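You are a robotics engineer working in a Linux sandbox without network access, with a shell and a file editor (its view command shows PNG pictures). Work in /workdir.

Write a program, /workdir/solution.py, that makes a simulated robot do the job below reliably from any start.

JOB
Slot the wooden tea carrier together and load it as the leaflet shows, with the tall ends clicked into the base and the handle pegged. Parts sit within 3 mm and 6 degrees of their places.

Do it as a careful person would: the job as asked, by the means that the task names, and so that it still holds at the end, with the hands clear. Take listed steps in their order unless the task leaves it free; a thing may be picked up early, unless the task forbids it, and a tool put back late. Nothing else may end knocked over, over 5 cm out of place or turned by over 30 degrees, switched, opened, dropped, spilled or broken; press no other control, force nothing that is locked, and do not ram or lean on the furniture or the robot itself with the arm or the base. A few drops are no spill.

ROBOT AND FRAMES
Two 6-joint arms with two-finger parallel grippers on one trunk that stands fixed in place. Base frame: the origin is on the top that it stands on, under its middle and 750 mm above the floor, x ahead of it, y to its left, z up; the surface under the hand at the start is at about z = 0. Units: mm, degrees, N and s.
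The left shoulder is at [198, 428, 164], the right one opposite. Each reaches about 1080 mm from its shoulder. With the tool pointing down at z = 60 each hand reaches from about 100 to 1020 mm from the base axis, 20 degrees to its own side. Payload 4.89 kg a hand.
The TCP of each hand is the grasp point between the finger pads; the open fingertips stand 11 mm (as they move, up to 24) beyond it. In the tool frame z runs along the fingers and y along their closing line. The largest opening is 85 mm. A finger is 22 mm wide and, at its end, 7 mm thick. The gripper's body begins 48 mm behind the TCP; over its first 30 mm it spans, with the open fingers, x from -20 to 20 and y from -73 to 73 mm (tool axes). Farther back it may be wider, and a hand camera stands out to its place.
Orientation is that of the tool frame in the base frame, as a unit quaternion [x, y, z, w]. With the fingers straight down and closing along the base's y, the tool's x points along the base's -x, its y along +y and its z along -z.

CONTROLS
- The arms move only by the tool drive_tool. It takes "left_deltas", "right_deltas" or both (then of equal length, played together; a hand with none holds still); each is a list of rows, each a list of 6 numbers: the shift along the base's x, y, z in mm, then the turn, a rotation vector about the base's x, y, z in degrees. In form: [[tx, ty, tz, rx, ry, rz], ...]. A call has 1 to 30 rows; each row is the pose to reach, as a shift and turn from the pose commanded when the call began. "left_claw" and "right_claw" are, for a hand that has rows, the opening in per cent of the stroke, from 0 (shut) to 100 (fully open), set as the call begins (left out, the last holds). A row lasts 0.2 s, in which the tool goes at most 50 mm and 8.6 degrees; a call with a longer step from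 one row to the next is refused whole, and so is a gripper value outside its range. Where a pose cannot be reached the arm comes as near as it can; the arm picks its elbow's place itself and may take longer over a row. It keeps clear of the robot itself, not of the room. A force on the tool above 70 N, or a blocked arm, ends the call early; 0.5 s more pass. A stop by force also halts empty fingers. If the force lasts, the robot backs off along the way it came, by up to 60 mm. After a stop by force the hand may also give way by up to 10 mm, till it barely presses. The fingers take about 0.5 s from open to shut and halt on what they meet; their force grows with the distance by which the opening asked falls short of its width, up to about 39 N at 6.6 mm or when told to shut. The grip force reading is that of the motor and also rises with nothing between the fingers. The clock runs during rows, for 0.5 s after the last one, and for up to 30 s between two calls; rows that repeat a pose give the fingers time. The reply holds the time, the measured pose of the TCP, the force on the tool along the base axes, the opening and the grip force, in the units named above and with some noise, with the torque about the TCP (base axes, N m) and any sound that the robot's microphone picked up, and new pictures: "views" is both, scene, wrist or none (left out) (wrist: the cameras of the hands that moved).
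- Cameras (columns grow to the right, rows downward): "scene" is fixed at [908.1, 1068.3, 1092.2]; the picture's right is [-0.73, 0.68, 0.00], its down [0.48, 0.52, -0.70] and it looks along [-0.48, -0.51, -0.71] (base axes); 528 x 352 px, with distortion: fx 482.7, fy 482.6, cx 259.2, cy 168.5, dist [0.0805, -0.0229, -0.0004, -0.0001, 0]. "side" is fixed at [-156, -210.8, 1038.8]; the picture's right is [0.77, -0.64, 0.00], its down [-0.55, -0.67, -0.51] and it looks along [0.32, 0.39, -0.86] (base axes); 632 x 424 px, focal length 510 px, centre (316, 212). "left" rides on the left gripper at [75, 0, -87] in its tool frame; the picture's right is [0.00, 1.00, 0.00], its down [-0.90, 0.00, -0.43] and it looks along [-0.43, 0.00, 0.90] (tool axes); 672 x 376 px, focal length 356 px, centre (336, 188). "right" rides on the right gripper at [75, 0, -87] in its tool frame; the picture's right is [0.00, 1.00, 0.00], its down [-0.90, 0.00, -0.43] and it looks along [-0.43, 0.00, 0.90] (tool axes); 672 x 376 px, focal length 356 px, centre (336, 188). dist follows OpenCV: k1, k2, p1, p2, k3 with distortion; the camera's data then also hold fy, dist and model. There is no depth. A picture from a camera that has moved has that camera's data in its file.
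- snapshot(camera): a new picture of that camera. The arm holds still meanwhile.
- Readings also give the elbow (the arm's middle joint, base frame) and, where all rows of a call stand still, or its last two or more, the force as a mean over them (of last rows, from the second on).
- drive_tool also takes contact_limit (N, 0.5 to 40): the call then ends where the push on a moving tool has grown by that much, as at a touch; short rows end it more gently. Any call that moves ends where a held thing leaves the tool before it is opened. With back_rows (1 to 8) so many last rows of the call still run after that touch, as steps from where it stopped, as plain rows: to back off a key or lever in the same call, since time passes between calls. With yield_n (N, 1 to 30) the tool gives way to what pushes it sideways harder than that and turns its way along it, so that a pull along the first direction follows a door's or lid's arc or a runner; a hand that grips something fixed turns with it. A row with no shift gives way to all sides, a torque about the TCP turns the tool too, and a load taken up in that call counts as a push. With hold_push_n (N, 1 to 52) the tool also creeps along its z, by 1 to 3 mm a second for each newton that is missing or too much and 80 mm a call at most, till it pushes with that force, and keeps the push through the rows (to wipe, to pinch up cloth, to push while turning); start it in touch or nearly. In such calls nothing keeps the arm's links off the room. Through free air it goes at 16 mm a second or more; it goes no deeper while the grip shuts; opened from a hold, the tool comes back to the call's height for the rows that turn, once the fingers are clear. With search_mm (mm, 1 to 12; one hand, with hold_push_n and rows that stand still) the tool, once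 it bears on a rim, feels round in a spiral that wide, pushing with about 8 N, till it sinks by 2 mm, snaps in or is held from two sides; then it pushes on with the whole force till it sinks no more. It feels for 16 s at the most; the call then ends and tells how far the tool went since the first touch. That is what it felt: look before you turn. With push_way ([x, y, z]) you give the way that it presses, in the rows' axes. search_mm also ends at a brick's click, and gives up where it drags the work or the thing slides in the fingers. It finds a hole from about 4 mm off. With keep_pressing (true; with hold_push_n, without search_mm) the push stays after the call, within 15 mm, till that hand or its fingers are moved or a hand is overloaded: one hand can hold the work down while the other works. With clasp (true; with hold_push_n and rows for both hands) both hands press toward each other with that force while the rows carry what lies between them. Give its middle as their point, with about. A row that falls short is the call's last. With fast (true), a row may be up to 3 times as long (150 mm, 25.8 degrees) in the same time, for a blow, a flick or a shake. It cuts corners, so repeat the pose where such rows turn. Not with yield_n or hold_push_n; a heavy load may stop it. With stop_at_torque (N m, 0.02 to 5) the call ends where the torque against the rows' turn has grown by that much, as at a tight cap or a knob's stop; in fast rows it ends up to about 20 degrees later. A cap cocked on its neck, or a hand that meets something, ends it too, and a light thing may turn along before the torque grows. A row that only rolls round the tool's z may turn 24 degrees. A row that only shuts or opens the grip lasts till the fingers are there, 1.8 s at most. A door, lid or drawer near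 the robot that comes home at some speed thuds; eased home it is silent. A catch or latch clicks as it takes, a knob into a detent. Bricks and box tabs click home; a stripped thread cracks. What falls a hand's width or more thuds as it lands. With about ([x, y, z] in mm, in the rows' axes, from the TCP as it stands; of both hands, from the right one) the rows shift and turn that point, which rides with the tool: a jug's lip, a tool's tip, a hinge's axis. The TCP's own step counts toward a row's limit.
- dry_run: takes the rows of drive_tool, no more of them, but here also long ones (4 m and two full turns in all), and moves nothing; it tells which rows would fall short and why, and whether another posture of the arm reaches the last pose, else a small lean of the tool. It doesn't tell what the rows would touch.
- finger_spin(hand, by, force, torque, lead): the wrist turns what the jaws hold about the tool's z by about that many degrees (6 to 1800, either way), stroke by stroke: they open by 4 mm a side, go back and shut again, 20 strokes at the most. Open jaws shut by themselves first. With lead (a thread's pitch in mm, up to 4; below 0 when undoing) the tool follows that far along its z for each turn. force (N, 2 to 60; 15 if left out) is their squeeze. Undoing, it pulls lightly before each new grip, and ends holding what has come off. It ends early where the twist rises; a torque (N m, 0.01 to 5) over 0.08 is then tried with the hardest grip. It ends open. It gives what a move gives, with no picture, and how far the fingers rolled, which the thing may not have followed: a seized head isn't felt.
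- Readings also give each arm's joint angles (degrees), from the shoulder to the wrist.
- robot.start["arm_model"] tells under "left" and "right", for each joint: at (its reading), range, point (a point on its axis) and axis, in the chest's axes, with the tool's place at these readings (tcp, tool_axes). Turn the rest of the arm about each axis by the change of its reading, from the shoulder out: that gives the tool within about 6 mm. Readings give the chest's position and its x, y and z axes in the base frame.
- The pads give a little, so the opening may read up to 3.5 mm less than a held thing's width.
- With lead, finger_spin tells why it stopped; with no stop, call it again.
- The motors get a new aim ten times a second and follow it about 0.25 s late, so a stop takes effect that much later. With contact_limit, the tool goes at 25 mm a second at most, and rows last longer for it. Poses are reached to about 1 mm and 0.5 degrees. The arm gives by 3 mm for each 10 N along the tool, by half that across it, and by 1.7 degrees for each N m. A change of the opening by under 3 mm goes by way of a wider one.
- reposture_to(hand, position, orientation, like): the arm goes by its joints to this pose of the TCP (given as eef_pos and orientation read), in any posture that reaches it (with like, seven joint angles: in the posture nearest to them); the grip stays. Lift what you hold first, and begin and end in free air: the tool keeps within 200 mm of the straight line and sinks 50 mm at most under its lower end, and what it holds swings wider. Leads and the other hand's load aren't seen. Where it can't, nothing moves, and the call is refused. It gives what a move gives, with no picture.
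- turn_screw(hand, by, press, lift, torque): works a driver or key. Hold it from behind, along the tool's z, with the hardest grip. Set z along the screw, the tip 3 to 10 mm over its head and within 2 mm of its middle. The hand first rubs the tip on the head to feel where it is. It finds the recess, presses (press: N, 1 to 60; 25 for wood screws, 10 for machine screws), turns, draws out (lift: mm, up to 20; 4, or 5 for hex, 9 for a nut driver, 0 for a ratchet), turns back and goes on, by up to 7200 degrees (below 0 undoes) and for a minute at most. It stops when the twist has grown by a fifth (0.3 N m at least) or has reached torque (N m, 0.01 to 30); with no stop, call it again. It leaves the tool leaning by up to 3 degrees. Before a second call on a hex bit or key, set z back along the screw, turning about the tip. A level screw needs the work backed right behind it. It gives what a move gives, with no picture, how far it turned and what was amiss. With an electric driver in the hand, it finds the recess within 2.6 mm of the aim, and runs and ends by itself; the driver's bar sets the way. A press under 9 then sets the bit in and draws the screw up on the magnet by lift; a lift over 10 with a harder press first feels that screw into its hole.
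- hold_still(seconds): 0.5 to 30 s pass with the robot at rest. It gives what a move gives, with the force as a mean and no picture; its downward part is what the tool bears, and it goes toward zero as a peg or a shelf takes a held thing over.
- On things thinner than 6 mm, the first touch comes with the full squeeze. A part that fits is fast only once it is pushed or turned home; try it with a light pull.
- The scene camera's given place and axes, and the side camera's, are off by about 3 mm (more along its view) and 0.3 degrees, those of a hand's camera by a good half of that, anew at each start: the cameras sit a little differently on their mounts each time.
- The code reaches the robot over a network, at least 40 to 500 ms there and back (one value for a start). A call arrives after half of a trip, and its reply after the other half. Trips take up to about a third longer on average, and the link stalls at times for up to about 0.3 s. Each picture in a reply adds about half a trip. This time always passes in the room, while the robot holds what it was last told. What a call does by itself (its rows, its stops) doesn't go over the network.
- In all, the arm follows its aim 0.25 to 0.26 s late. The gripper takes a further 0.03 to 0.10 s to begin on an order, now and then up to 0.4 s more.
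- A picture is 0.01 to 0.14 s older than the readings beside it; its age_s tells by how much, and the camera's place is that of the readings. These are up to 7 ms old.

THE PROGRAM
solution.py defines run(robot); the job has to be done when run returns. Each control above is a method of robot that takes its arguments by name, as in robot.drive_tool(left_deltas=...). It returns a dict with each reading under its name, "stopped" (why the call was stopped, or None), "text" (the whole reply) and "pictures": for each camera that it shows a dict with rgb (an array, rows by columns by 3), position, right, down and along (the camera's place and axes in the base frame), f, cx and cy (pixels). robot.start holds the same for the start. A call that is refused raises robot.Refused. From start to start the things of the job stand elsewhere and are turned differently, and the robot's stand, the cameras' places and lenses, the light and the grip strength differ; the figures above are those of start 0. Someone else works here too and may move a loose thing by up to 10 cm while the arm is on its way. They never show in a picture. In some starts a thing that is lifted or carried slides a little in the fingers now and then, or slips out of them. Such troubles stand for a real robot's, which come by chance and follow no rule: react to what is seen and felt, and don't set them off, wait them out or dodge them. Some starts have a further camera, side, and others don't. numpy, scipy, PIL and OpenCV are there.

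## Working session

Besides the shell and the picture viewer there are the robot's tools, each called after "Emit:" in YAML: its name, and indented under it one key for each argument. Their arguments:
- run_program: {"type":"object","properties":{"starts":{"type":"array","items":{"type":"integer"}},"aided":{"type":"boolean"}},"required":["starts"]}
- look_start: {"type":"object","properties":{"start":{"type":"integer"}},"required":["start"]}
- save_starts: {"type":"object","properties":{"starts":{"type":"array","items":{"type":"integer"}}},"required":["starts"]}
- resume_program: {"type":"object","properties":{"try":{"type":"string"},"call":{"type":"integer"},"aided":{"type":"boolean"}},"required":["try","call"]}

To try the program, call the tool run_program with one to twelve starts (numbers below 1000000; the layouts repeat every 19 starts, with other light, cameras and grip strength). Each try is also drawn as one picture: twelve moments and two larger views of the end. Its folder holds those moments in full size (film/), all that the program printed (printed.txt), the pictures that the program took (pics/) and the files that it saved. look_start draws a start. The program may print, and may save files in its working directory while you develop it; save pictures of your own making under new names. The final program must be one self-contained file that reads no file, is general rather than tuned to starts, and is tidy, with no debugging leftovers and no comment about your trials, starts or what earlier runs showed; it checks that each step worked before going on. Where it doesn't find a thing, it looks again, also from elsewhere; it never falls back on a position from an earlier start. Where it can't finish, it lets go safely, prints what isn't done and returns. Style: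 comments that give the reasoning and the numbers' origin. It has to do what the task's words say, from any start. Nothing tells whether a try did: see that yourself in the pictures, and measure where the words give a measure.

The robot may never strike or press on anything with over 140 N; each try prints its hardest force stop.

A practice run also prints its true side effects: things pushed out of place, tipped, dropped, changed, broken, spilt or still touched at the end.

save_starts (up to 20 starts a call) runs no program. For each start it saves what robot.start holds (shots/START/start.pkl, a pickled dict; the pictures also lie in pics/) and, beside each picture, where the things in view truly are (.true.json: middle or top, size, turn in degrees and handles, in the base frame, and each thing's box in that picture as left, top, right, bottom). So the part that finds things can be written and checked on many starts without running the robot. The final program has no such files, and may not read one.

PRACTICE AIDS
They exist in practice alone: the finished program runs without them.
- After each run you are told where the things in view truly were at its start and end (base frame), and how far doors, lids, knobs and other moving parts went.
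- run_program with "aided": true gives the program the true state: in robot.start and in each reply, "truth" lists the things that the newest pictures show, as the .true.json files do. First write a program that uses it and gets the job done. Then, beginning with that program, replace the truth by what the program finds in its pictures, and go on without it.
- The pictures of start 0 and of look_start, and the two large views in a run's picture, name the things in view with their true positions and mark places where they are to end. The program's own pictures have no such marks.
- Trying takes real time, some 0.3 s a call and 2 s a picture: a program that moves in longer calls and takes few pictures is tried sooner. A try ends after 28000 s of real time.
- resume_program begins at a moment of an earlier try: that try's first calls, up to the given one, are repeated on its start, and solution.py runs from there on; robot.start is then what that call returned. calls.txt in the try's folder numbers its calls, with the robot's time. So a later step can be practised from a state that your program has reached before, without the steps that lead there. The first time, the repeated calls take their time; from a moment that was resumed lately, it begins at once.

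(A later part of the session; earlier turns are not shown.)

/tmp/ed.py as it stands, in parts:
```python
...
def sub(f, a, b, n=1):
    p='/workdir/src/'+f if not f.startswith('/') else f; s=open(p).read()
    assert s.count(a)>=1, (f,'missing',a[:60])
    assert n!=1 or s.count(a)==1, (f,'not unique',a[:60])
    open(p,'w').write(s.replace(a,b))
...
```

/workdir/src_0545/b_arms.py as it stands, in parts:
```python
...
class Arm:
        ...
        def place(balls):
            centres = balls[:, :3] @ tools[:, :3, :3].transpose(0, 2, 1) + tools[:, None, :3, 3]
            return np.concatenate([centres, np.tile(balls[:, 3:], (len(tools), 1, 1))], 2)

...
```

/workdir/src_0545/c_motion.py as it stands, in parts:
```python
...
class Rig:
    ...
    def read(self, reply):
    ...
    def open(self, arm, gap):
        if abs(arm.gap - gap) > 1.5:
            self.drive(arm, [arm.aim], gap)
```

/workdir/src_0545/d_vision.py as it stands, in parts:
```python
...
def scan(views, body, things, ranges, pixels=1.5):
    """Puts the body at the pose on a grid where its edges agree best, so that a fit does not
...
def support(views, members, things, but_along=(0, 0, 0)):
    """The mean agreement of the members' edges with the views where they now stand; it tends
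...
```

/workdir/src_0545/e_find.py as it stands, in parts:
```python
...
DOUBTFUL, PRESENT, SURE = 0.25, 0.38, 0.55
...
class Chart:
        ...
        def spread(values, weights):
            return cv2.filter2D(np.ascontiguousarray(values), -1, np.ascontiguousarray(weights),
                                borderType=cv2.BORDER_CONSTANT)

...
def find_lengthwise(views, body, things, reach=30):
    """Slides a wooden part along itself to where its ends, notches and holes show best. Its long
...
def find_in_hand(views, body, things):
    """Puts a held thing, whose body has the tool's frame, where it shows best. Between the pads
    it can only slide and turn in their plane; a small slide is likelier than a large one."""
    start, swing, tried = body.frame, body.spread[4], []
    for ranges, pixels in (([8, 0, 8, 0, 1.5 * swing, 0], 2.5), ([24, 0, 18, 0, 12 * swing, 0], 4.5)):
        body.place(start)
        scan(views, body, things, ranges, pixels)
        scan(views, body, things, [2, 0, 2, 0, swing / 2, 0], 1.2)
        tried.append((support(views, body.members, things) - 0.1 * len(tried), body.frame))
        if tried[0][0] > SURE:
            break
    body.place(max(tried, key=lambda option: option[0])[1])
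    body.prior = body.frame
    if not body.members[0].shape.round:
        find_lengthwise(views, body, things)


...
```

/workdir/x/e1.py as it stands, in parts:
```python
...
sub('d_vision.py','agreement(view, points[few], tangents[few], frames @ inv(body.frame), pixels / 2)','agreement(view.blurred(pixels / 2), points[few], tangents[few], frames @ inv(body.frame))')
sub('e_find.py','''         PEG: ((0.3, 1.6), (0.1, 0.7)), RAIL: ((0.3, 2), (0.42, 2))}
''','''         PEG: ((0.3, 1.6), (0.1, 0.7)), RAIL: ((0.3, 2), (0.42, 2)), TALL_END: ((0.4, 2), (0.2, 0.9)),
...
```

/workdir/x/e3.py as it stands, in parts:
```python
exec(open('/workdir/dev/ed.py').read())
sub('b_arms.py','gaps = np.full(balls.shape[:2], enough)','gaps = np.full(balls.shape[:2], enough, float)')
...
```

```bash
cd /workdir; cat > x/p1.py <<'E'
def find_in_hand(views, body, things):
    start, swing = body.frame, body.spread[4]
    best = support(views, body.members, things) + float(os.environ.get('B',0.1)), start
    for ranges, pixels, handicap in (([8, 0, 8, 0, 1.5 * swing, 0], 2.5, 0), ([24, 0, 18, 0, 12 * swing, 0], 4.5, 0.1)):
        body.place(start)
        scan(views, body, things, ranges, pixels)
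        scan(views, body, things, [2, 0, 2, 0, swing / 2, 0], 1.2)
        s=support(views, body.members, things)
        if s>float(os.environ.get('T',0)): best = max(best, (s - handicap, body.frame), key=lambda option: option[0])
        if s > SURE:
            break
    body.place(best[1])
    body.prior = body.frame
    if not body.members[0].shape.round:
        find_lengthwise(views, body, things)
E
for v in "B=0.1 T=0" "B=-1 T=0.2"; do echo $v; env $v python3 dev/b10.py x/p1.py all; env $v python3 dev/b10.py x/p1.py slid all; done
```

```text
B=0.1 T=0
96 wrong 1 rms of rest [0.65 0.87 0.87] belief rms [0.55 0.56 0.39] sup [0.23 0.33 0.4  0.47] cpu 0.43
    start122 m485 [0. 0. 0.] err [12.97  0.63 19.72] belief err [13.67  0.48 16.53] 0.22
96 wrong 3 rms of rest [0.66 0.85 0.92] belief rms [3.76 0.56 2.42] sup [0.23 0.34 0.41 0.47] cpu 0.44
    start114 m551 [-4.55  2.71  0.39] err [-9.83 -0.91 10.7 ] belief err [-6.73 -0.85  3.03] 0.12
    start122 m485 [-7.21  0.5   1.42] err [12.99  0.64 19.71] belief err [ 7.22  0.49 16.94] 0.22
    start132 m513 [ 5.69 -0.36  2.36] err [ 9.4  -0.51 -5.59] belief err [ 6.14 -0.67 -0.13] 0.2
B=-1 T=0.2
96 wrong 3 rms of rest [0.68 0.85 0.86] belief rms [0.56 0.56 0.39] sup [0.23 0.34 0.41 0.46] cpu 0.43
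    start114 m551 [0. 0. 0.] err [-9.93 -0.83 -0.72] belief err [-2.31 -0.79  0.19] 0.16
    start122 m485 [0. 0. 0.] err [12.97  0.63 19.72] belief err [13.67  0.48 16.53] 0.22
    start132 m513 [0. 0. 0.] err [ 9.79 -0.48 -5.52] belief err [-0.71 -0.65  0.06] 0.16
96 wrong 4 rms of rest [0.66 0.84 0.91] belief rms [3.76 0.56 2.42] sup [0.23 0.34 0.41 0.47] cpu 0.42
    start114 m551 [-4.55  2.71  0.39] err [-9.9  -0.83 -0.76] belief err [-6.7  -0.79  2.96] 0.17
    start115 m452 [ 4.24 -1.12  0.16] err [ 3.8  -1.4  -3.32] belief err [ 4.15 -1.01 -0.92] 0.28
    start122 m485 [-7.21  0.5   1.42] err [12.99  0.64 19.71] belief err [ 7.22  0.49 16.94] 0.22
    start132 m513 [ 5.69 -0.36  2.36] err [ 9.52 -0.48 -5.61] belief err [ 6.13 -0.65 -0.13] 0.19
```

```bash
cd /workdir; head -1 dev/b[1-6].py; time N=24 python3 dev/b7.py; python3 - <<'E'
exec(open('/workdir/dev/ed.py').read())
sub('e_find.py','''    start, swing, tried = body.frame, body.spread[4], []
''','''    start, swing = body.frame, body.spread[4]
    tried = [(support(views, body.members, things), start)]
''')
sub('e_find.py','''        if tried[0][0] > SURE:
''','''        if tried[1][0] > SURE - 0.1:
''')
E
N=24 python3 dev/b7.py; python3 dev/b10.py all
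```

```text
==> dev/b1.py <==
exec(open('/workdir/dev/off.py').read())

==> dev/b2.py <==
"b2.py [patch.py] [filter]: runs fit_fallen on the recorded cases whose region holds the thing"

==> dev/b3.py <==
exec(open('/workdir/dev/off.py').read())

==> dev/b4.py <==
exec(open('/workdir/dev/off.py').read())

==> dev/b5.py <==
"b5.py [patch.py]: survey scores of racks and creamer, and the creamer's error in the carrier and in the hand"

==> dev/b6.py <==
"b6.py [patch.py]: the creamer's yaw from single views on the table, begun at a random yaw; and in the carrier"
bar 30 wrong 0 rms of rest [0.68 0.9  2.32] cpu 0.85
rail 24 wrong 1 rms of rest [0.59 0.55 0.28] cpu 0.51
centre 23 wrong 1 rms of rest [0.55 0.58 0.47] cpu 0.45
cross 24 wrong 1 rms of rest [0.45 0.48 0.36] cpu 0.39
tall 4 wrong 0 rms of rest [1.16 0.88 2.67] cpu 0.44
bar 30 wrong 0 rms of rest [0.68 0.9  2.32] cpu 0.78
rail 24 wrong 1 rms of rest [0.59 0.54 0.28] cpu 0.48
centre 23 wrong 0 rms of rest [0.6  0.57 0.46] cpu 0.42
cross 24 wrong 1 rms of rest [0.45 0.48 0.36] cpu 0.39
tall 4 wrong 0 rms of rest [1.16 0.88 2.67] cpu 0.43
96 wrong 1 rms of rest [0.65 0.87 0.87] belief rms [0.55 0.56 0.39] sup [0.23 0.33 0.4  0.47] cpu 0.4
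    start122 m485 [0. 0. 0.] err [12.97  0.63 19.72] belief err [13.67  0.48 16.53] 0.22
real	0m33.489s
user	1m4.673s
sys	0m0.937s
```

```bash
cd /workdir; cat src/b_arms.py src/c_motion.py
```

```text
# ---------------------------------------------------------------------------------------------
# The arms: kinematics and room
# ---------------------------------------------------------------------------------------------

OPEN = 85.0  # the full stroke


def fingertip(gap):
    """How far the tips stand beyond the TCP: the pads swing on 57 mm links, from 24 to 11."""
    return 24 - 54.6 * (1 - np.sqrt(1 - ((gap / 2 - 5.2) / 57.15) ** 2))


def linkage(gap):
    """(y, z) in the tool frame of one finger's root, outer pivot and knuckle."""
    tip = fingertip(gap)
    knuckle = np.interp(gap, (0, 30, OPEN), (56, 61, 65)), -np.interp(gap, (0, 30, OPEN), (63, 72, 86))
    return (gap / 2 + 8, tip - 42), (gap / 2 + 26, tip - 50), knuckle


@functools.cache
def hand_balls(gap):
    """The gripper with its camera as balls in the tool frame, from its silhouettes."""
    tip, (root, pivot, knuckle) = fingertip(gap), linkage(gap)
    balls = [(0, y, z, 20) for y, z in ((-7, -68), (7, -68), (-22, -80), (22, -80))]
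    balls += [(25 * np.cos(a), 25 * np.sin(a), -111, 15) for a in np.arange(8) * np.pi / 4]
    balls += [(0, 0, -135, 40), (81, 0, -97, 20), (60, 0, -108, 10), (46, 0, -115, 10),
              (-39, 0, -95, 19), (-39, 0, -108, 19)]
    for side in (-1, 1):
        for x in (-7.5, 0, 7.5):
            y = side * (gap / 2 + 3.6)
            balls += balls_along([(x, y, tip - 3.6), (x, y, tip - 33)], 3.6, 8)
        for x in (-1, 1):
            y = side * (gap / 2 + 9)
            balls += balls_along([(4 * x, y, tip - 11), (4 * x, y, tip - 34)], 4.7, 8)
            path = [(8.5 * x, side * y, z) for y, z in ((18, -66), root, pivot, knuckle)]
            balls += balls_along(path, 8.5, 14)
    return np.array(balls, float)


@functools.cache
def hand_shape(gap):
    """The gripper as solids in the tool frame, for what it hides."""
    tip, (root, pivot, knuckle) = fingertip(gap), linkage(gap)
    solids = [block(-20, 20, -28, 28, -100, -48), drum(38, -200, -97)]
    for side in (-1, 1):
        def piece(points, half):
            points = np.array(points, np.float32) * np.float32([side, 1])
            return Solid(cv2.convexHull(points)[:, 0], 0, -half, half)

        inner = gap / 2
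        solids += [piece([(inner, tip), (inner + 7, tip), (inner, tip - 38), (inner + 7, tip - 38)], 11),
                   piece([(inner + y, tip - z) for y in (7, 14) for z in (5, 45)], 8),
                   piece([np.add(point, (y, z)) for point in ((18, -66), root, pivot, knuckle)
                          for y in (-7, 7) for z in (-7, 7)], 18)]
    return Shape("hand", solids)


class Arm:
    """One arm: its joints, its gripper and what that holds."""

    def __init__(self, name, model, chest):
        self.name, self.side = name, 1 if name == "right" else -1
        points = np.array(model["point"]) + chest
        self.hub = np.round(points[0])  # on the first axis, level with the shoulder
        across = unit(points[1] - points[0])
        self.offsets = (points[[1, 3, 5]] - points[0]) @ across  # upper arm, forearm, wrist
        self.upper = np.sqrt(norm(points[3] - points[1]) ** 2 - np.diff(self.offsets)[0] ** 2)
        self.fore = norm(points[4] - points[3])
        tcp, fingers = np.array(model["tcp"]) + chest, np.array(model["tool_axes"][2])
        self.tool_length = (tcp - points[5]) @ fingers
        self.wrist = norm(tcp - self.tool_length * fingers - points[5])
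        # Limits with 4 degrees to spare, and away from the stretched elbow and the straight
        # wrist, where small tool moves need large joint moves. Folded beyond 158 degrees, the
        # arm brings its wrist too near its shoulder for the robot's guard.
        self.limits = np.delete(np.array(model["range"]), 2, 0) + (4, -4)
        self.limits[2], self.limits[4] = (18, 157), (25, 155)
        self.q, self.tool, self.gap = np.zeros(6), np.eye(4), OPEN
        self.held, self.grip = None, None  # a thing, and its pose in the tool frame
        self.held_width = 0.0              # the opening when the fingers had shut on it
        self.lens = np.eye(4)              # the reported camera in the tool frame
        self.eye = np.eye(4)               # the true camera in the frame of the reported one
        self.level = 0.0                   # what to add to the heights that this arm reports

    def frames(self, q):
        """The joints' places, the shoulder's side and the tool's poses for rows of angles."""
        a = np.radians(np.atleast_2d(q)).T[:, :, None]
        ahead = np.cos(a[0]) * X + self.side * np.sin(a[0]) * Y
        across = self.side * np.cross(Z, ahead)

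        def toward(angle):
            return np.sin(angle) * ahead + np.cos(angle) * Z

        elbow = self.hub + self.upper * toward(a[1])
        wrist1 = elbow + self.fore * toward(a[1] + a[2])
        link = toward(a[1] + a[2] - a[3] + np.pi / 2)
        wrist2 = wrist1 + self.offsets[2] * across
        wrist3 = wrist2 + self.wrist * link
        z = np.sin(a[4]) * toward(a[1] + a[2] - a[3] + np.pi) + np.cos(a[4]) * across
        x = -np.cos(a[5]) * link - self.side * np.sin(a[5]) * np.cross(z, link)
        tools = np.tile(np.eye(4), (len(x), 1, 1))
        tools[:, :3] = np.stack([x, np.cross(z, x), z, wrist3 + self.tool_length * z], 2)
        return (elbow, wrist1, wrist2, wrist3, link, ahead, across), tools

    def tools(self, q):
        return self.frames(q)[1]

    def solve(self, tools):
        """Joint angles in the elbow-up posture for tool poses; NaN where there are none."""
        tools = np.asarray(tools).reshape(-1, 4, 4)
        x, z = tools[:, :3, 0], tools[:, :3, 2]
        w = tools[:, :3, 3] - self.tool_length * z - self.hub
        with np.errstate(invalid="ignore", divide="ignore"):
            share = self.offsets[2] / norm(w[:, :2])
            share[share > 0.85] = np.nan  # the first joint would have to race here
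            heading = np.arctan2(w[:, 1], w[:, 0]) - self.side * np.arcsin(share)
            ahead = np.c_[np.cos(heading), np.sin(heading), 0 * heading]
            bend = np.arccos(np.sum(z * self.side * np.cross(Z, ahead), 1))
            pitch = np.arctan2(-np.sum(z * ahead, 1), -z[:, 2])
            link = np.cos(pitch)[:, None] * ahead - np.sin(pitch)[:, None] * Z
            w = w - self.wrist * link
            out, up = np.sum(w * ahead, 1), w[:, 2]
            elbow = np.arccos((out ** 2 + up ** 2 - self.upper ** 2 - self.fore ** 2)
                              / (2 * self.upper * self.fore))
            shoulder = np.arctan2(out, up) - np.arctan2(self.fore * np.sin(elbow),
                                                        self.upper + self.fore * np.cos(elbow))
            roll = np.arctan2(-self.side * np.sum(x * np.cross(z, link), 1), -np.sum(x * link, 1))
            q = np.degrees(np.c_[self.side * heading, shoulder, elbow, shoulder + elbow - pitch,
                                 bend, roll])
            q[:, 0] = wrap(q[:, 0])
            q[~np.all((q > self.limits[:, 0]) & (q < self.limits[:, 1]), 1)] = np.nan
        return q

    def link_balls(self, q):
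        """Balls of the column, upper arm, forearm and wrist for rows of angles, and the tools.

        The radii are those of the housings and tubes as the scene camera shows them. Toward the
        elbow and the column's foot they are more, as the robot's own guard keeps further off there.
        """
        (elbow, wrist1, wrist2, wrist3, link, ahead, across), tools = self.frames(q)
        hub, z = self.hub + 0 * elbow, tools[:, :3, 2]
        outer, inner = self.offsets[0] * across, self.offsets[1] * across

        def row(start, end, radius, count):
            centres = np.linspace(start, end, count, axis=1)
            return np.concatenate([centres, np.full((len(centres), count, 1), radius)], 2)

        cap = [row(hub + outer + 46 * across + 38 * (np.cos(a) * ahead + np.sin(a) * Z),
                   hub, 22, 1) for a in np.arange(8) * np.pi / 4]
        groups = ([row(hub * (1, 1, 0), hub * (1, 1, 0.3), 77, 2),
                   row(hub * (1, 1, 0.5), hub + 10 * Z, 64, 4)],
                  [row(hub + 0.5 * outer, hub + outer, 62, 3), *cap,
                   row(hub + outer, elbow + outer, np.linspace(50, 80, 13)[:, None], 13),
                   row(elbow + 1.1 * outer, elbow + inner, 86, 5)],
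                  [row(elbow + inner, wrist1 + inner, 42, 13),
                   row(elbow + inner, 0.8 * elbow + 0.2 * wrist1 + inner, 56, 3)],
                  [row(wrist1 - 20 * across, wrist2, 44, 6), row(wrist2 - 22 * link, wrist3, 44, 5),
                   row(wrist3 - 22 * z, wrist3 + 80 * z, 43, 5)])
        return [np.concatenate(group, 1) for group in groups], tools

    @staticmethod
    def carried_balls(tools, gap, load=None):
        """Balls of the gripper and of its load, (shape, pose in the tool frame), at tool poses."""
        def place(balls):
            centres = balls[:, :3] @ tools[:, :3, :3].transpose(0, 2, 1) + tools[:, None, :3, 3]
            return np.concatenate([centres, np.tile(balls[:, 3:], (len(tools), 1, 1))], 2)

        held = np.zeros((0, 4))
        if load:
            held = np.c_[apply(load[1], load[0].balls[:, :3]), load[0].balls[:, 3]]
        return place(hand_balls(round(gap))), place(held)

    @property
    def load(self):
        return (self.held.shape, self.grip) if self.held else None

    def hold(self, thing, grip):
        self.held, self.grip, self.held_width = thing, grip, self.gap

    def bare_balls(self, q, gap):
        """Balls of the whole arm without a load, for rows of angles."""
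        links, tools = self.link_balls(q)
        return np.concatenate([*links, self.carried_balls(tools, gap)[0]], 1)

    def all_balls(self, q):
        return np.vstack([self.bare_balls(q, self.gap)[0], self.carried_balls(self.tools(q), 0, self.load)[1][0]])


def gaps_between(first, second):
    """The least gap, for each configuration, between two sets of balls."""
    if not first.shape[-2] or not second.shape[-2]:
        return np.full(len(first), np.inf)
    a, b = first[..., :3], second[..., :3]
    squares = (np.sum(a * a, -1)[..., None] + np.sum(b * b, -1)[..., None, :]
               - 2 * a @ np.swapaxes(b, -1, -2))
    gaps = np.sqrt(np.maximum(squares, 0)) - first[..., 3:] - second[..., None, :, 3]
    return gaps.min((-1, -2))


def gaps_to(things, balls, enough=60.0):
    """The least gap, for each configuration, from balls to things; exact up to `enough`."""
    gaps = np.full(balls.shape[:2], enough, float)
    for thing in things:
        near = norm(balls[..., :3] - thing.middle) - balls[..., 3] < thing.shape.radius + enough
        if near.any():
            found = thing.shape.distance(apply(inv(thing.pose), balls[near][:, :3]))
            gaps[near] = np.minimum(gaps[near], found - balls[near][:, 3])
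    return gaps.min(1, initial=enough)


# ---------------------------------------------------------------------------------------------
# Moving
# ---------------------------------------------------------------------------------------------

ROW_SHIFT, ROW_TURN = 45.0, 8.0  # a little under what a row may do
TRAVEL_MARGIN = 20.0   # to things, for fast moves: these cut corners by some 10 mm
ROBOT_MARGIN = 26.0    # the robot's own guard stops the arm at about 20 mm by this model
OVER_ALL = 165.0       # above the tallest thing that somebody may move (a tall end, 142)
TUCKED = -20, 55, 35, 90, 0  # the joints after the first: the hand 640 high, 220 from the column
TABLE_X = -90.0, 680.0  # a load stays over this part of the table, in case it slips

# Where the arms do not go: the chairs behind the table and the wall beyond it.
KEEP_OUT = [Thing(Shape("chairs", [block(-900, -260, -1200, 1200, -300, 200)]), np.eye(4)),
            Thing(Shape("wall", [block(860, 1200, -1500, 1500, -300, 1500)]), np.eye(4)),
            Thing(MAST, np.eye(4))]
GROUND = Thing(Shape("table", [block(-130, 700, -900, 900, -30, 0)]), np.eye(4))


def sweep(poses, shift=12.0, turn=4.0):
    """Poses close enough together to check the straight runs between the given ones."""
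    out = [poses[0]]
    for start, end in zip(poses, poses[1:]):
        step = delta(start, end)
        count = int(np.ceil(max(norm(step[:3]) / shift, norm(step[3:]) / turn, 1)))
        out += [between(start, end, (i + 1) / count) for i in range(count)]
    return np.array(out)


def camera_pose(picture):
    T = np.eye(4)
    T[:3] = np.array([picture[key] for key in ("right", "down", "along", "position")]).T
    T[:3, :3] = Rotation.from_matrix(T[:3, :3]).as_matrix()
    return T


def eased(length):
    """Shares of a run that is `length` full rows long; it starts and ends with short rows."""
    count = int(np.ceil(length + min(1.6, 3 * length) + 1e-6))
    steps = np.minimum(0.25 + 0.4 * np.minimum(np.arange(count), np.arange(count)[::-1]), 1)
    while steps.sum() < length:
        steps = np.insert(steps, len(steps) // 2, 1.0)
    return np.cumsum(steps) / steps.sum()


class Run:
    """Straight runs of the tool close to things, with the opening and the load that it has.

    `gripped` may touch the fingers, and `bearing` may touch the load. The margins are those to
    things and to the robot itself.
    """

    def __init__(self, poses, gap, load=None, gripped=(), bearing=(), margin=2.0, guard=ROBOT_MARGIN):
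        self.poses, self.gap, self.load = poses, gap, load
        self.gripped, self.bearing, self.margin, self.guard = gripped, bearing, margin, guard


class Rig:
    """The two arms among the things on the table."""

    def __init__(self, robot):
        self.robot, start = robot, robot.start
        chest = np.array(start["chest position"])
        self.arms = [Arm(name, start["arm_model"][name], chest) for name in ("left", "right")]
        self.things = []
        self.clicks = 0  # the catches that were heard to take, less those heard to let go
        self.random = np.random.default_rng(0)
        self.read(start)
        for arm in self.arms:
            arm.aim = arm.tool
            arm.lens = inv(arm.tool) @ camera_pose(start["pictures"][arm.name])

    def other(self, arm):
        return self.arms[arm is self.arms[0]]

    def listen(self, reply):
        for line in reply.get("text", "").splitlines():
            if line.startswith("heard"):
                self.clicks += line.count("snap") - line.count("pop")
        return reply

    def read(self, reply):
        for arm in self.arms:
            arm.tool = np.eye(4)
            arm.tool[:3, :3] = Rotation.from_quat(reply[arm.name + "_orientation"]).as_matrix()
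            arm.tool[:3, 3] = reply[arm.name + "_eef_pos"] + arm.level * Z
            arm.q = np.delete(reply[arm.name + "_joint angles"], 2)
            arm.gap = min(reply[arm.name + "_finger_gap"], OPEN)
            arm.force = np.array(reply[arm.name + "_force"])
            arm.torque = np.array(reply[arm.name + "_wrist_torque"])
            if arm.held:
                arm.held.pose = arm.tool @ arm.grip
        return reply

    # --- room ---

    def slack(self, arm, q, run=None, partner=None):
        """For rows of angles, the clearance beyond what is needed; below 0 they are not free.

        Without a run, the hand is as it is now and needs room to travel. `partner` gives
        the other arm's balls where it is not to be taken as it stands.
        """
        run = run or Run(None, arm.gap, arm.load, margin=TRAVEL_MARGIN)
        other = self.other(arm)
        (column, upper, fore, wrist), tools = arm.link_balls(q)
        hand, load = arm.carried_balls(tools, run.gap, run.load)
        links, end = np.concatenate([upper, fore, wrist], 1), np.concatenate([hand, load], 1)
        trunk = np.concatenate([column, upper], 1)
        things = [thing for thing in self.things if thing not in (arm.held, other.held)]
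        partner = other.all_balls(other.q) if partner is None else partner
        bounds = [thing for thing in KEEP_OUT if thing not in run.bearing]
        gaps = [gaps_to(things, links) - 8,
                gaps_to([t for t in things if t not in run.gripped], hand) - run.margin,
                gaps_to([t for t in things if t not in (*run.gripped, *run.bearing)], load)
                - run.margin,
                gaps_to(KEEP_OUT, links) - 24,
                np.minimum(gaps_to(KEEP_OUT, hand), gaps_to(bounds, load)) - run.margin - 5,
                gaps_between(hand, trunk) - run.guard,
                gaps_between(np.concatenate([fore, wrist], 1), column) - run.guard,
                gaps_between(end, fore) - 10,
                gaps_between(np.concatenate([links, hand], 1), partner) - run.guard,
                np.minimum(gaps_between(load, trunk), gaps_between(load, partner)) - run.margin - 5,
                (links[..., 2] - links[..., 3]).min(1) - 20,
                (hand[..., 2] - hand[..., 3]).min(1) - min(run.margin, 10) + 1]
        if run.load:
            middle = (tools @ run.load[1])[:, 0] @ np.r_[run.load[0].middle, 1]
            gaps += [middle - TABLE_X[0], TABLE_X[1] - middle]
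            if not run.bearing:
                gaps.append((load[..., 2] - load[..., 3]).min(1) - run.margin)
        return np.min(gaps, 0)

    def least_slack(self, arm):
        """A plan that was free for a thing on the table has to hold when it sits a little
        differently in the hand; the last part of its way is made by feel."""
        return -4.0 if arm.held else 0.0

    def room_for(self, arm, runs, partner=None):
        """The least slack along the runs, or the first found to be too little; -inf where the arm
        cannot follow them."""
        angles = [arm.solve(sweep(run.poses)) for run in runs]
        if any(np.isnan(q).any() or np.abs(np.diff(q, axis=0)).max(initial=0) > 40 for q in angles):
            return -np.inf
        least = np.inf
        for run, q in zip(runs, angles):
            for part in (q[-1:], q[:-1]):  # the end is the likeliest to be tight
                if len(part) and least >= self.least_slack(arm):
                    least = min(least, self.slack(arm, part, run, partner).min())
        return least

    @contextlib.contextmanager
    def imagining(self, without=(), besides=()):
        """Plans for a while as if some things were gone, or others there."""
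        things = self.things
        self.things = [thing for thing in things if thing not in without] + list(besides)
        try:
            yield
        finally:
            self.things = things

    def touching(self, thing):
        """A thing and those that it stands on or leans against, as nearly as they can be seen."""
        return [other for other in self.things + KEEP_OUT if gaps_to([other], thing.balls[None])[0] < 4 + 3 * thing.fallen]

    def post(self, arm):
        """The balls of an arm that stay where they are however it moves."""
        return arm.link_balls(arm.q)[0][0][0]

    # --- planning ---

    def free(self, arm, path, allowance):
        """Whether a path of straight legs in joint space is free."""
        for start, end in zip(path, path[1:]):
            q = beads(start, end, 3.0)
            for part in (q[1::5], np.delete(q, np.s_[1::5], 0)):
                if not len(part):
                    continue
                # An end that is itself tight may be left or neared, but not made tighter.
                allowed = np.min([np.where(norm(part - at) < 25, spare, 0) for at, spare in allowance], 0)
                if (self.slack(arm, part) < allowed).any():
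                    return False
        return True

    def route(self, arm, goal, wander):
        """Joint angles from here to the goal: straight, else up and over, else with the swing of
        the first joint apart, else by wandering."""
        start = arm.q
        allowance = [(q, min(self.slack(arm, q)[0] - 2, 0)) for q in (start, goal)]
        if self.free(arm, [start, goal], allowance):
            return [start, goal]
        ends = arm.tools(np.array([start, goal]))
        detours = [arm.solve([moved(T, max(height - T[2, 3], 0) * Z) for T in ends])
                   for height in (300, 380, 460, 540)]
        detours += [[np.r_[start[0], goal[1:]]], [np.r_[goal[0], start[1:]]]]
        for detour in detours:
            path = [start, *detour, goal]
            if not np.isnan(detour).any() and self.free(arm, path, allowance):
                return path
        trees = [[start]], [[goal]]  # each entry is a path from the tree's root
        for turn in range(wander):
            heading, out = np.radians(self.random.uniform(-180, 180)), self.random.uniform(250, 700)
            spot = arm.hub + out * np.array([np.cos(heading), np.sin(heading), 0])
            q = arm.solve(tool_at(*spot[:2], self.random.uniform(250, 600),
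                                  self.random.uniform(-180, 180)))[0]
            if np.isnan(q[0]) or self.slack(arm, q)[0] < 0:
                continue
            reached = []
            for tree in trees:
                near = sorted(tree, key=lambda path: norm(path[-1] - q))[:3]
                path = next((p for p in near if self.free(arm, [p[-1], q], allowance)), None)
                if path:
                    tree.append(path + [q])
                    reached.append(path)
            if len(reached) == 2:
                return reached[0] + [q] + reached[1][::-1]
        return None

    def rests(self, arm):
        """Joint angles in which the idle arm can wait, the nearest first."""
        swings = sorted(range(-160, 161, 16), key=lambda swing: abs(swing - arm.q[0]))
        return [np.r_[swing, TUCKED] for swing in swings]

    def clear_of(self, arm, runs):
        """A test of whether the other arm, at given angles, leaves this one room for the runs."""
        angles = np.vstack([arm.solve(sweep(run.poses, 30, 10)) for run in runs])
        body = arm.bare_balls(angles, max(run.gap for run in runs))
        loads = [arm.carried_balls(sweep(run.poses, 30, 10), run.gap, run.load)[1] for run in runs]

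        def clear(q):
            partner = self.other(arm).all_balls(q)
            return (gaps_between(body, partner).min() > runs[0].guard + 2
                    and all(gaps_between(load, partner).min() > 9 for load in loads))

        return clear

    def rests_for(self, arm, runs):
        """Yields the other arm's rests that leave this one room for the runs."""
        other, clear = self.other(arm), self.clear_of(arm, runs)
        for q in self.rests(other):
            if clear(q) and self.slack(other, q, partner=self.post(arm))[0] >= 0:
                yield q

    def way_to(self, arm, goal, rests, wander):
        """(arm, path) for the other arm to one of its rests, and for this one to the goal."""
        other = self.other(arm)
        here = other.q
        for rest in rests:
            if rest is here or self.slack(other, rest)[0] >= 0:
                aside = [here] if rest is here else self.route(other, rest, wander // 4)
                if aside:
                    other.q = rest
                    path = self.route(arm, goal, wander)
                    other.q = here
                    if path:
                        return [(other, aside), (arm, path)]
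                wander //= 2
        return None

    def travel(self, arm, target, runs=(), alone=False):
        """Takes the hand through free air to a pose. Unless it is to move alone, the other arm
        is tucked away where it leaves room for the way there and for the runs that follow."""
        goal, here = arm.solve(target)[0], arm.q
        runs = runs or [Run([target], arm.gap, arm.load)]
        if self.room_for(arm, runs, None if alone else self.post(self.other(arm))) < self.least_slack(arm):
            raise NoWay(f"no room for the {arm.name} hand at {target[:3, 3].round()}")
        rests = [self.other(arm).q] if alone else list(self.rests_for(arm, runs))
        # An arm that stands in the other's way steps aside first: low if it has a load to keep.
        low = (-10, 95, 85, 90, here[5]) if arm.held else TUCKED
        steps = [] if alone else [np.r_[here[0] + swing, low] for swing in (0, -30, 30, -60, 60)]
        for step, wander in [(here, 0), *((q, 0) for q in steps), (here, 120)]:
            if step is here or abs(step[0]) < 160 and self.slack(arm, step)[0] >= 0:
                aside = [here] if step is here else self.route(arm, step, 0)
                arm.q = step
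                paths = aside and self.way_to(arm, goal, rests, wander)
                arm.q = here
                if paths:
                    for mover, path in [(arm, aside), *paths]:
                        self.follow(mover, path)
                    return
        raise NoWay(f"no free way for the {arm.name} hand to {target[:3, 3].round()}")

    # --- driving ---

    def drive(self, arm, poses, opening=None, **options):
        """One call of drive_tool through the poses. Returns its reply."""
        options[arm.name + "_deltas"] = [delta(arm.aim, T).tolist() for T in poses]
        if opening is not None:
            options[arm.name + "_claw"] = float(np.clip(100 * opening / OPEN, 0, 100))
        passed = [hand.held.middle for hand in self.arms if hand.held]
        try:
            reply = self.read(self.listen(self.robot.drive_tool(**options)))
        except self.robot.Refused as refusal:
            raise NoWay(f"the robot refused a move: {refusal}") from refusal
        # Rows count from the pose last commanded. After a stop that is where the tool stands.
        arm.aim = poses[-1]
        if reply["stopped"] or "hold_push_n" in options or "out of reach" in reply["text"]:
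            arm.aim = arm.tool
        for hand in self.arms:
            if hand.held and (hand.gap < 0.6 * hand.held_width or "left the tool" in str(reply["stopped"])):
                thing, hand.held = hand.held, None
                thing.fallen = True
                raise Missing([thing], f"the {thing.name} slipped out of the {hand.name} hand", passed)
        if "left the tool" in str(reply["stopped"]):  # the late word of a loss that was already felt
            return self.drive(arm, poses, opening, **options)
        if "out of reach" in reply["text"] and not reply["stopped"] and norm(delta(poses[-1], arm.tool)) > 3:
            raise NoWay(f"the {arm.name} hand fell short of {poses[-1][:3, 3].round()}")
        return reply

    def drive_all(self, arm, poses):
        """Drives through free air; anything that stops the hand there is a trouble."""
        turn = sum(norm(delta(a, b)[3:]) for a, b in zip([arm.aim, *poses], poses))
        most = 30 if turn < 170 else 21  # a rotation vector stands for half a turn at most
        for part in np.array_split(np.array(poses), int(np.ceil(len(poses) / most))):
            reply = self.drive(arm, part)
            if reply["stopped"]:
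                raise Trouble(f"the {arm.name} hand was stopped on its way: {reply['stopped']}")

    def follow(self, arm, path):
        poses = []
        for start, end in zip(path, path[1:]):
            if np.abs(end - start).max() < 0.6:
                continue
            tools = arm.tools(np.linspace(start, end, 40))
            steps = np.array([delta(a, b) for a, b in zip(tools, tools[1:])])
            rows = np.r_[0, np.cumsum(np.max([norm(steps[:, :3]) / ROW_SHIFT, norm(steps[:, 3:]) / ROW_TURN,
                                              np.full(39, np.abs(end - start).max() / 39 / 14)], 0))]
            shares = np.interp(eased(rows[-1]) * rows[-1], rows, np.linspace(0, 1, 40))
            poses += list(arm.tools(start + shares[:, None] * (end - start)))
        passed = [arm.aim, *poses]
        try:
            if poses:
                self.drive_all(arm, poses)
        except NoWay:  # where the guard has stopped an arm, it refuses nearly all but the way back
            reached = np.argmin([norm(delta(T, arm.tool)) for T in poses])
            self.drive_all(arm, sweep([arm.tool, *passed[reached::-1][:3]], 30, 6)[1:])
            raise

    def line(self, arm, *targets, speed=ROW_SHIFT):
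        """Straight moves through free air, with rows of `speed` mm at most."""
        poses = []
        for start, end in zip([arm.aim, *targets], targets):
            step = delta(start, end)
            length = max(norm(step[:3]) / speed, norm(step[3:]) / ROW_TURN, 0.01)
            poses += [between(start, end, share) for share in eased(length)]
        self.drive_all(arm, poses)

    def feel(self, arm, target, limit, step=4.0):
        """A slow straight move that ends at a touch of `limit` N. Returns whether it did."""
        move = delta(arm.aim, target)
        count = int(np.clip(np.ceil(max(norm(move[:3]) / step, norm(move[3:]) / 1.5)), 1, 30))
        rows = [between(arm.aim, target, (i + 1) / count) for i in range(count)]
        return bool(self.drive(arm, rows, contact_limit=limit)["stopped"])

    def settle(self, arm, target, point=(0, 0, 0), within=0.5):
        """Corrects the aim until a point that rides on the tool reads right. The joints stick
        and slip by about 0.7 mm, so three corrections do all that can be done."""
        for _ in range(3):
            off = apply(target, point) - apply(arm.tool, point)
            turn = delta(arm.tool, target)[3:]
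            if norm(off) < within and norm(turn) < 0.3:
                break
            aim = target @ inv(arm.tool) @ arm.aim
            self.drive(arm, [*sweep([arm.aim, aim], 8, 3)[1:], aim])

    def open(self, arm, gap):
        if abs(arm.gap - gap) > 1.5:
            self.drive(arm, [arm.aim], gap)
```

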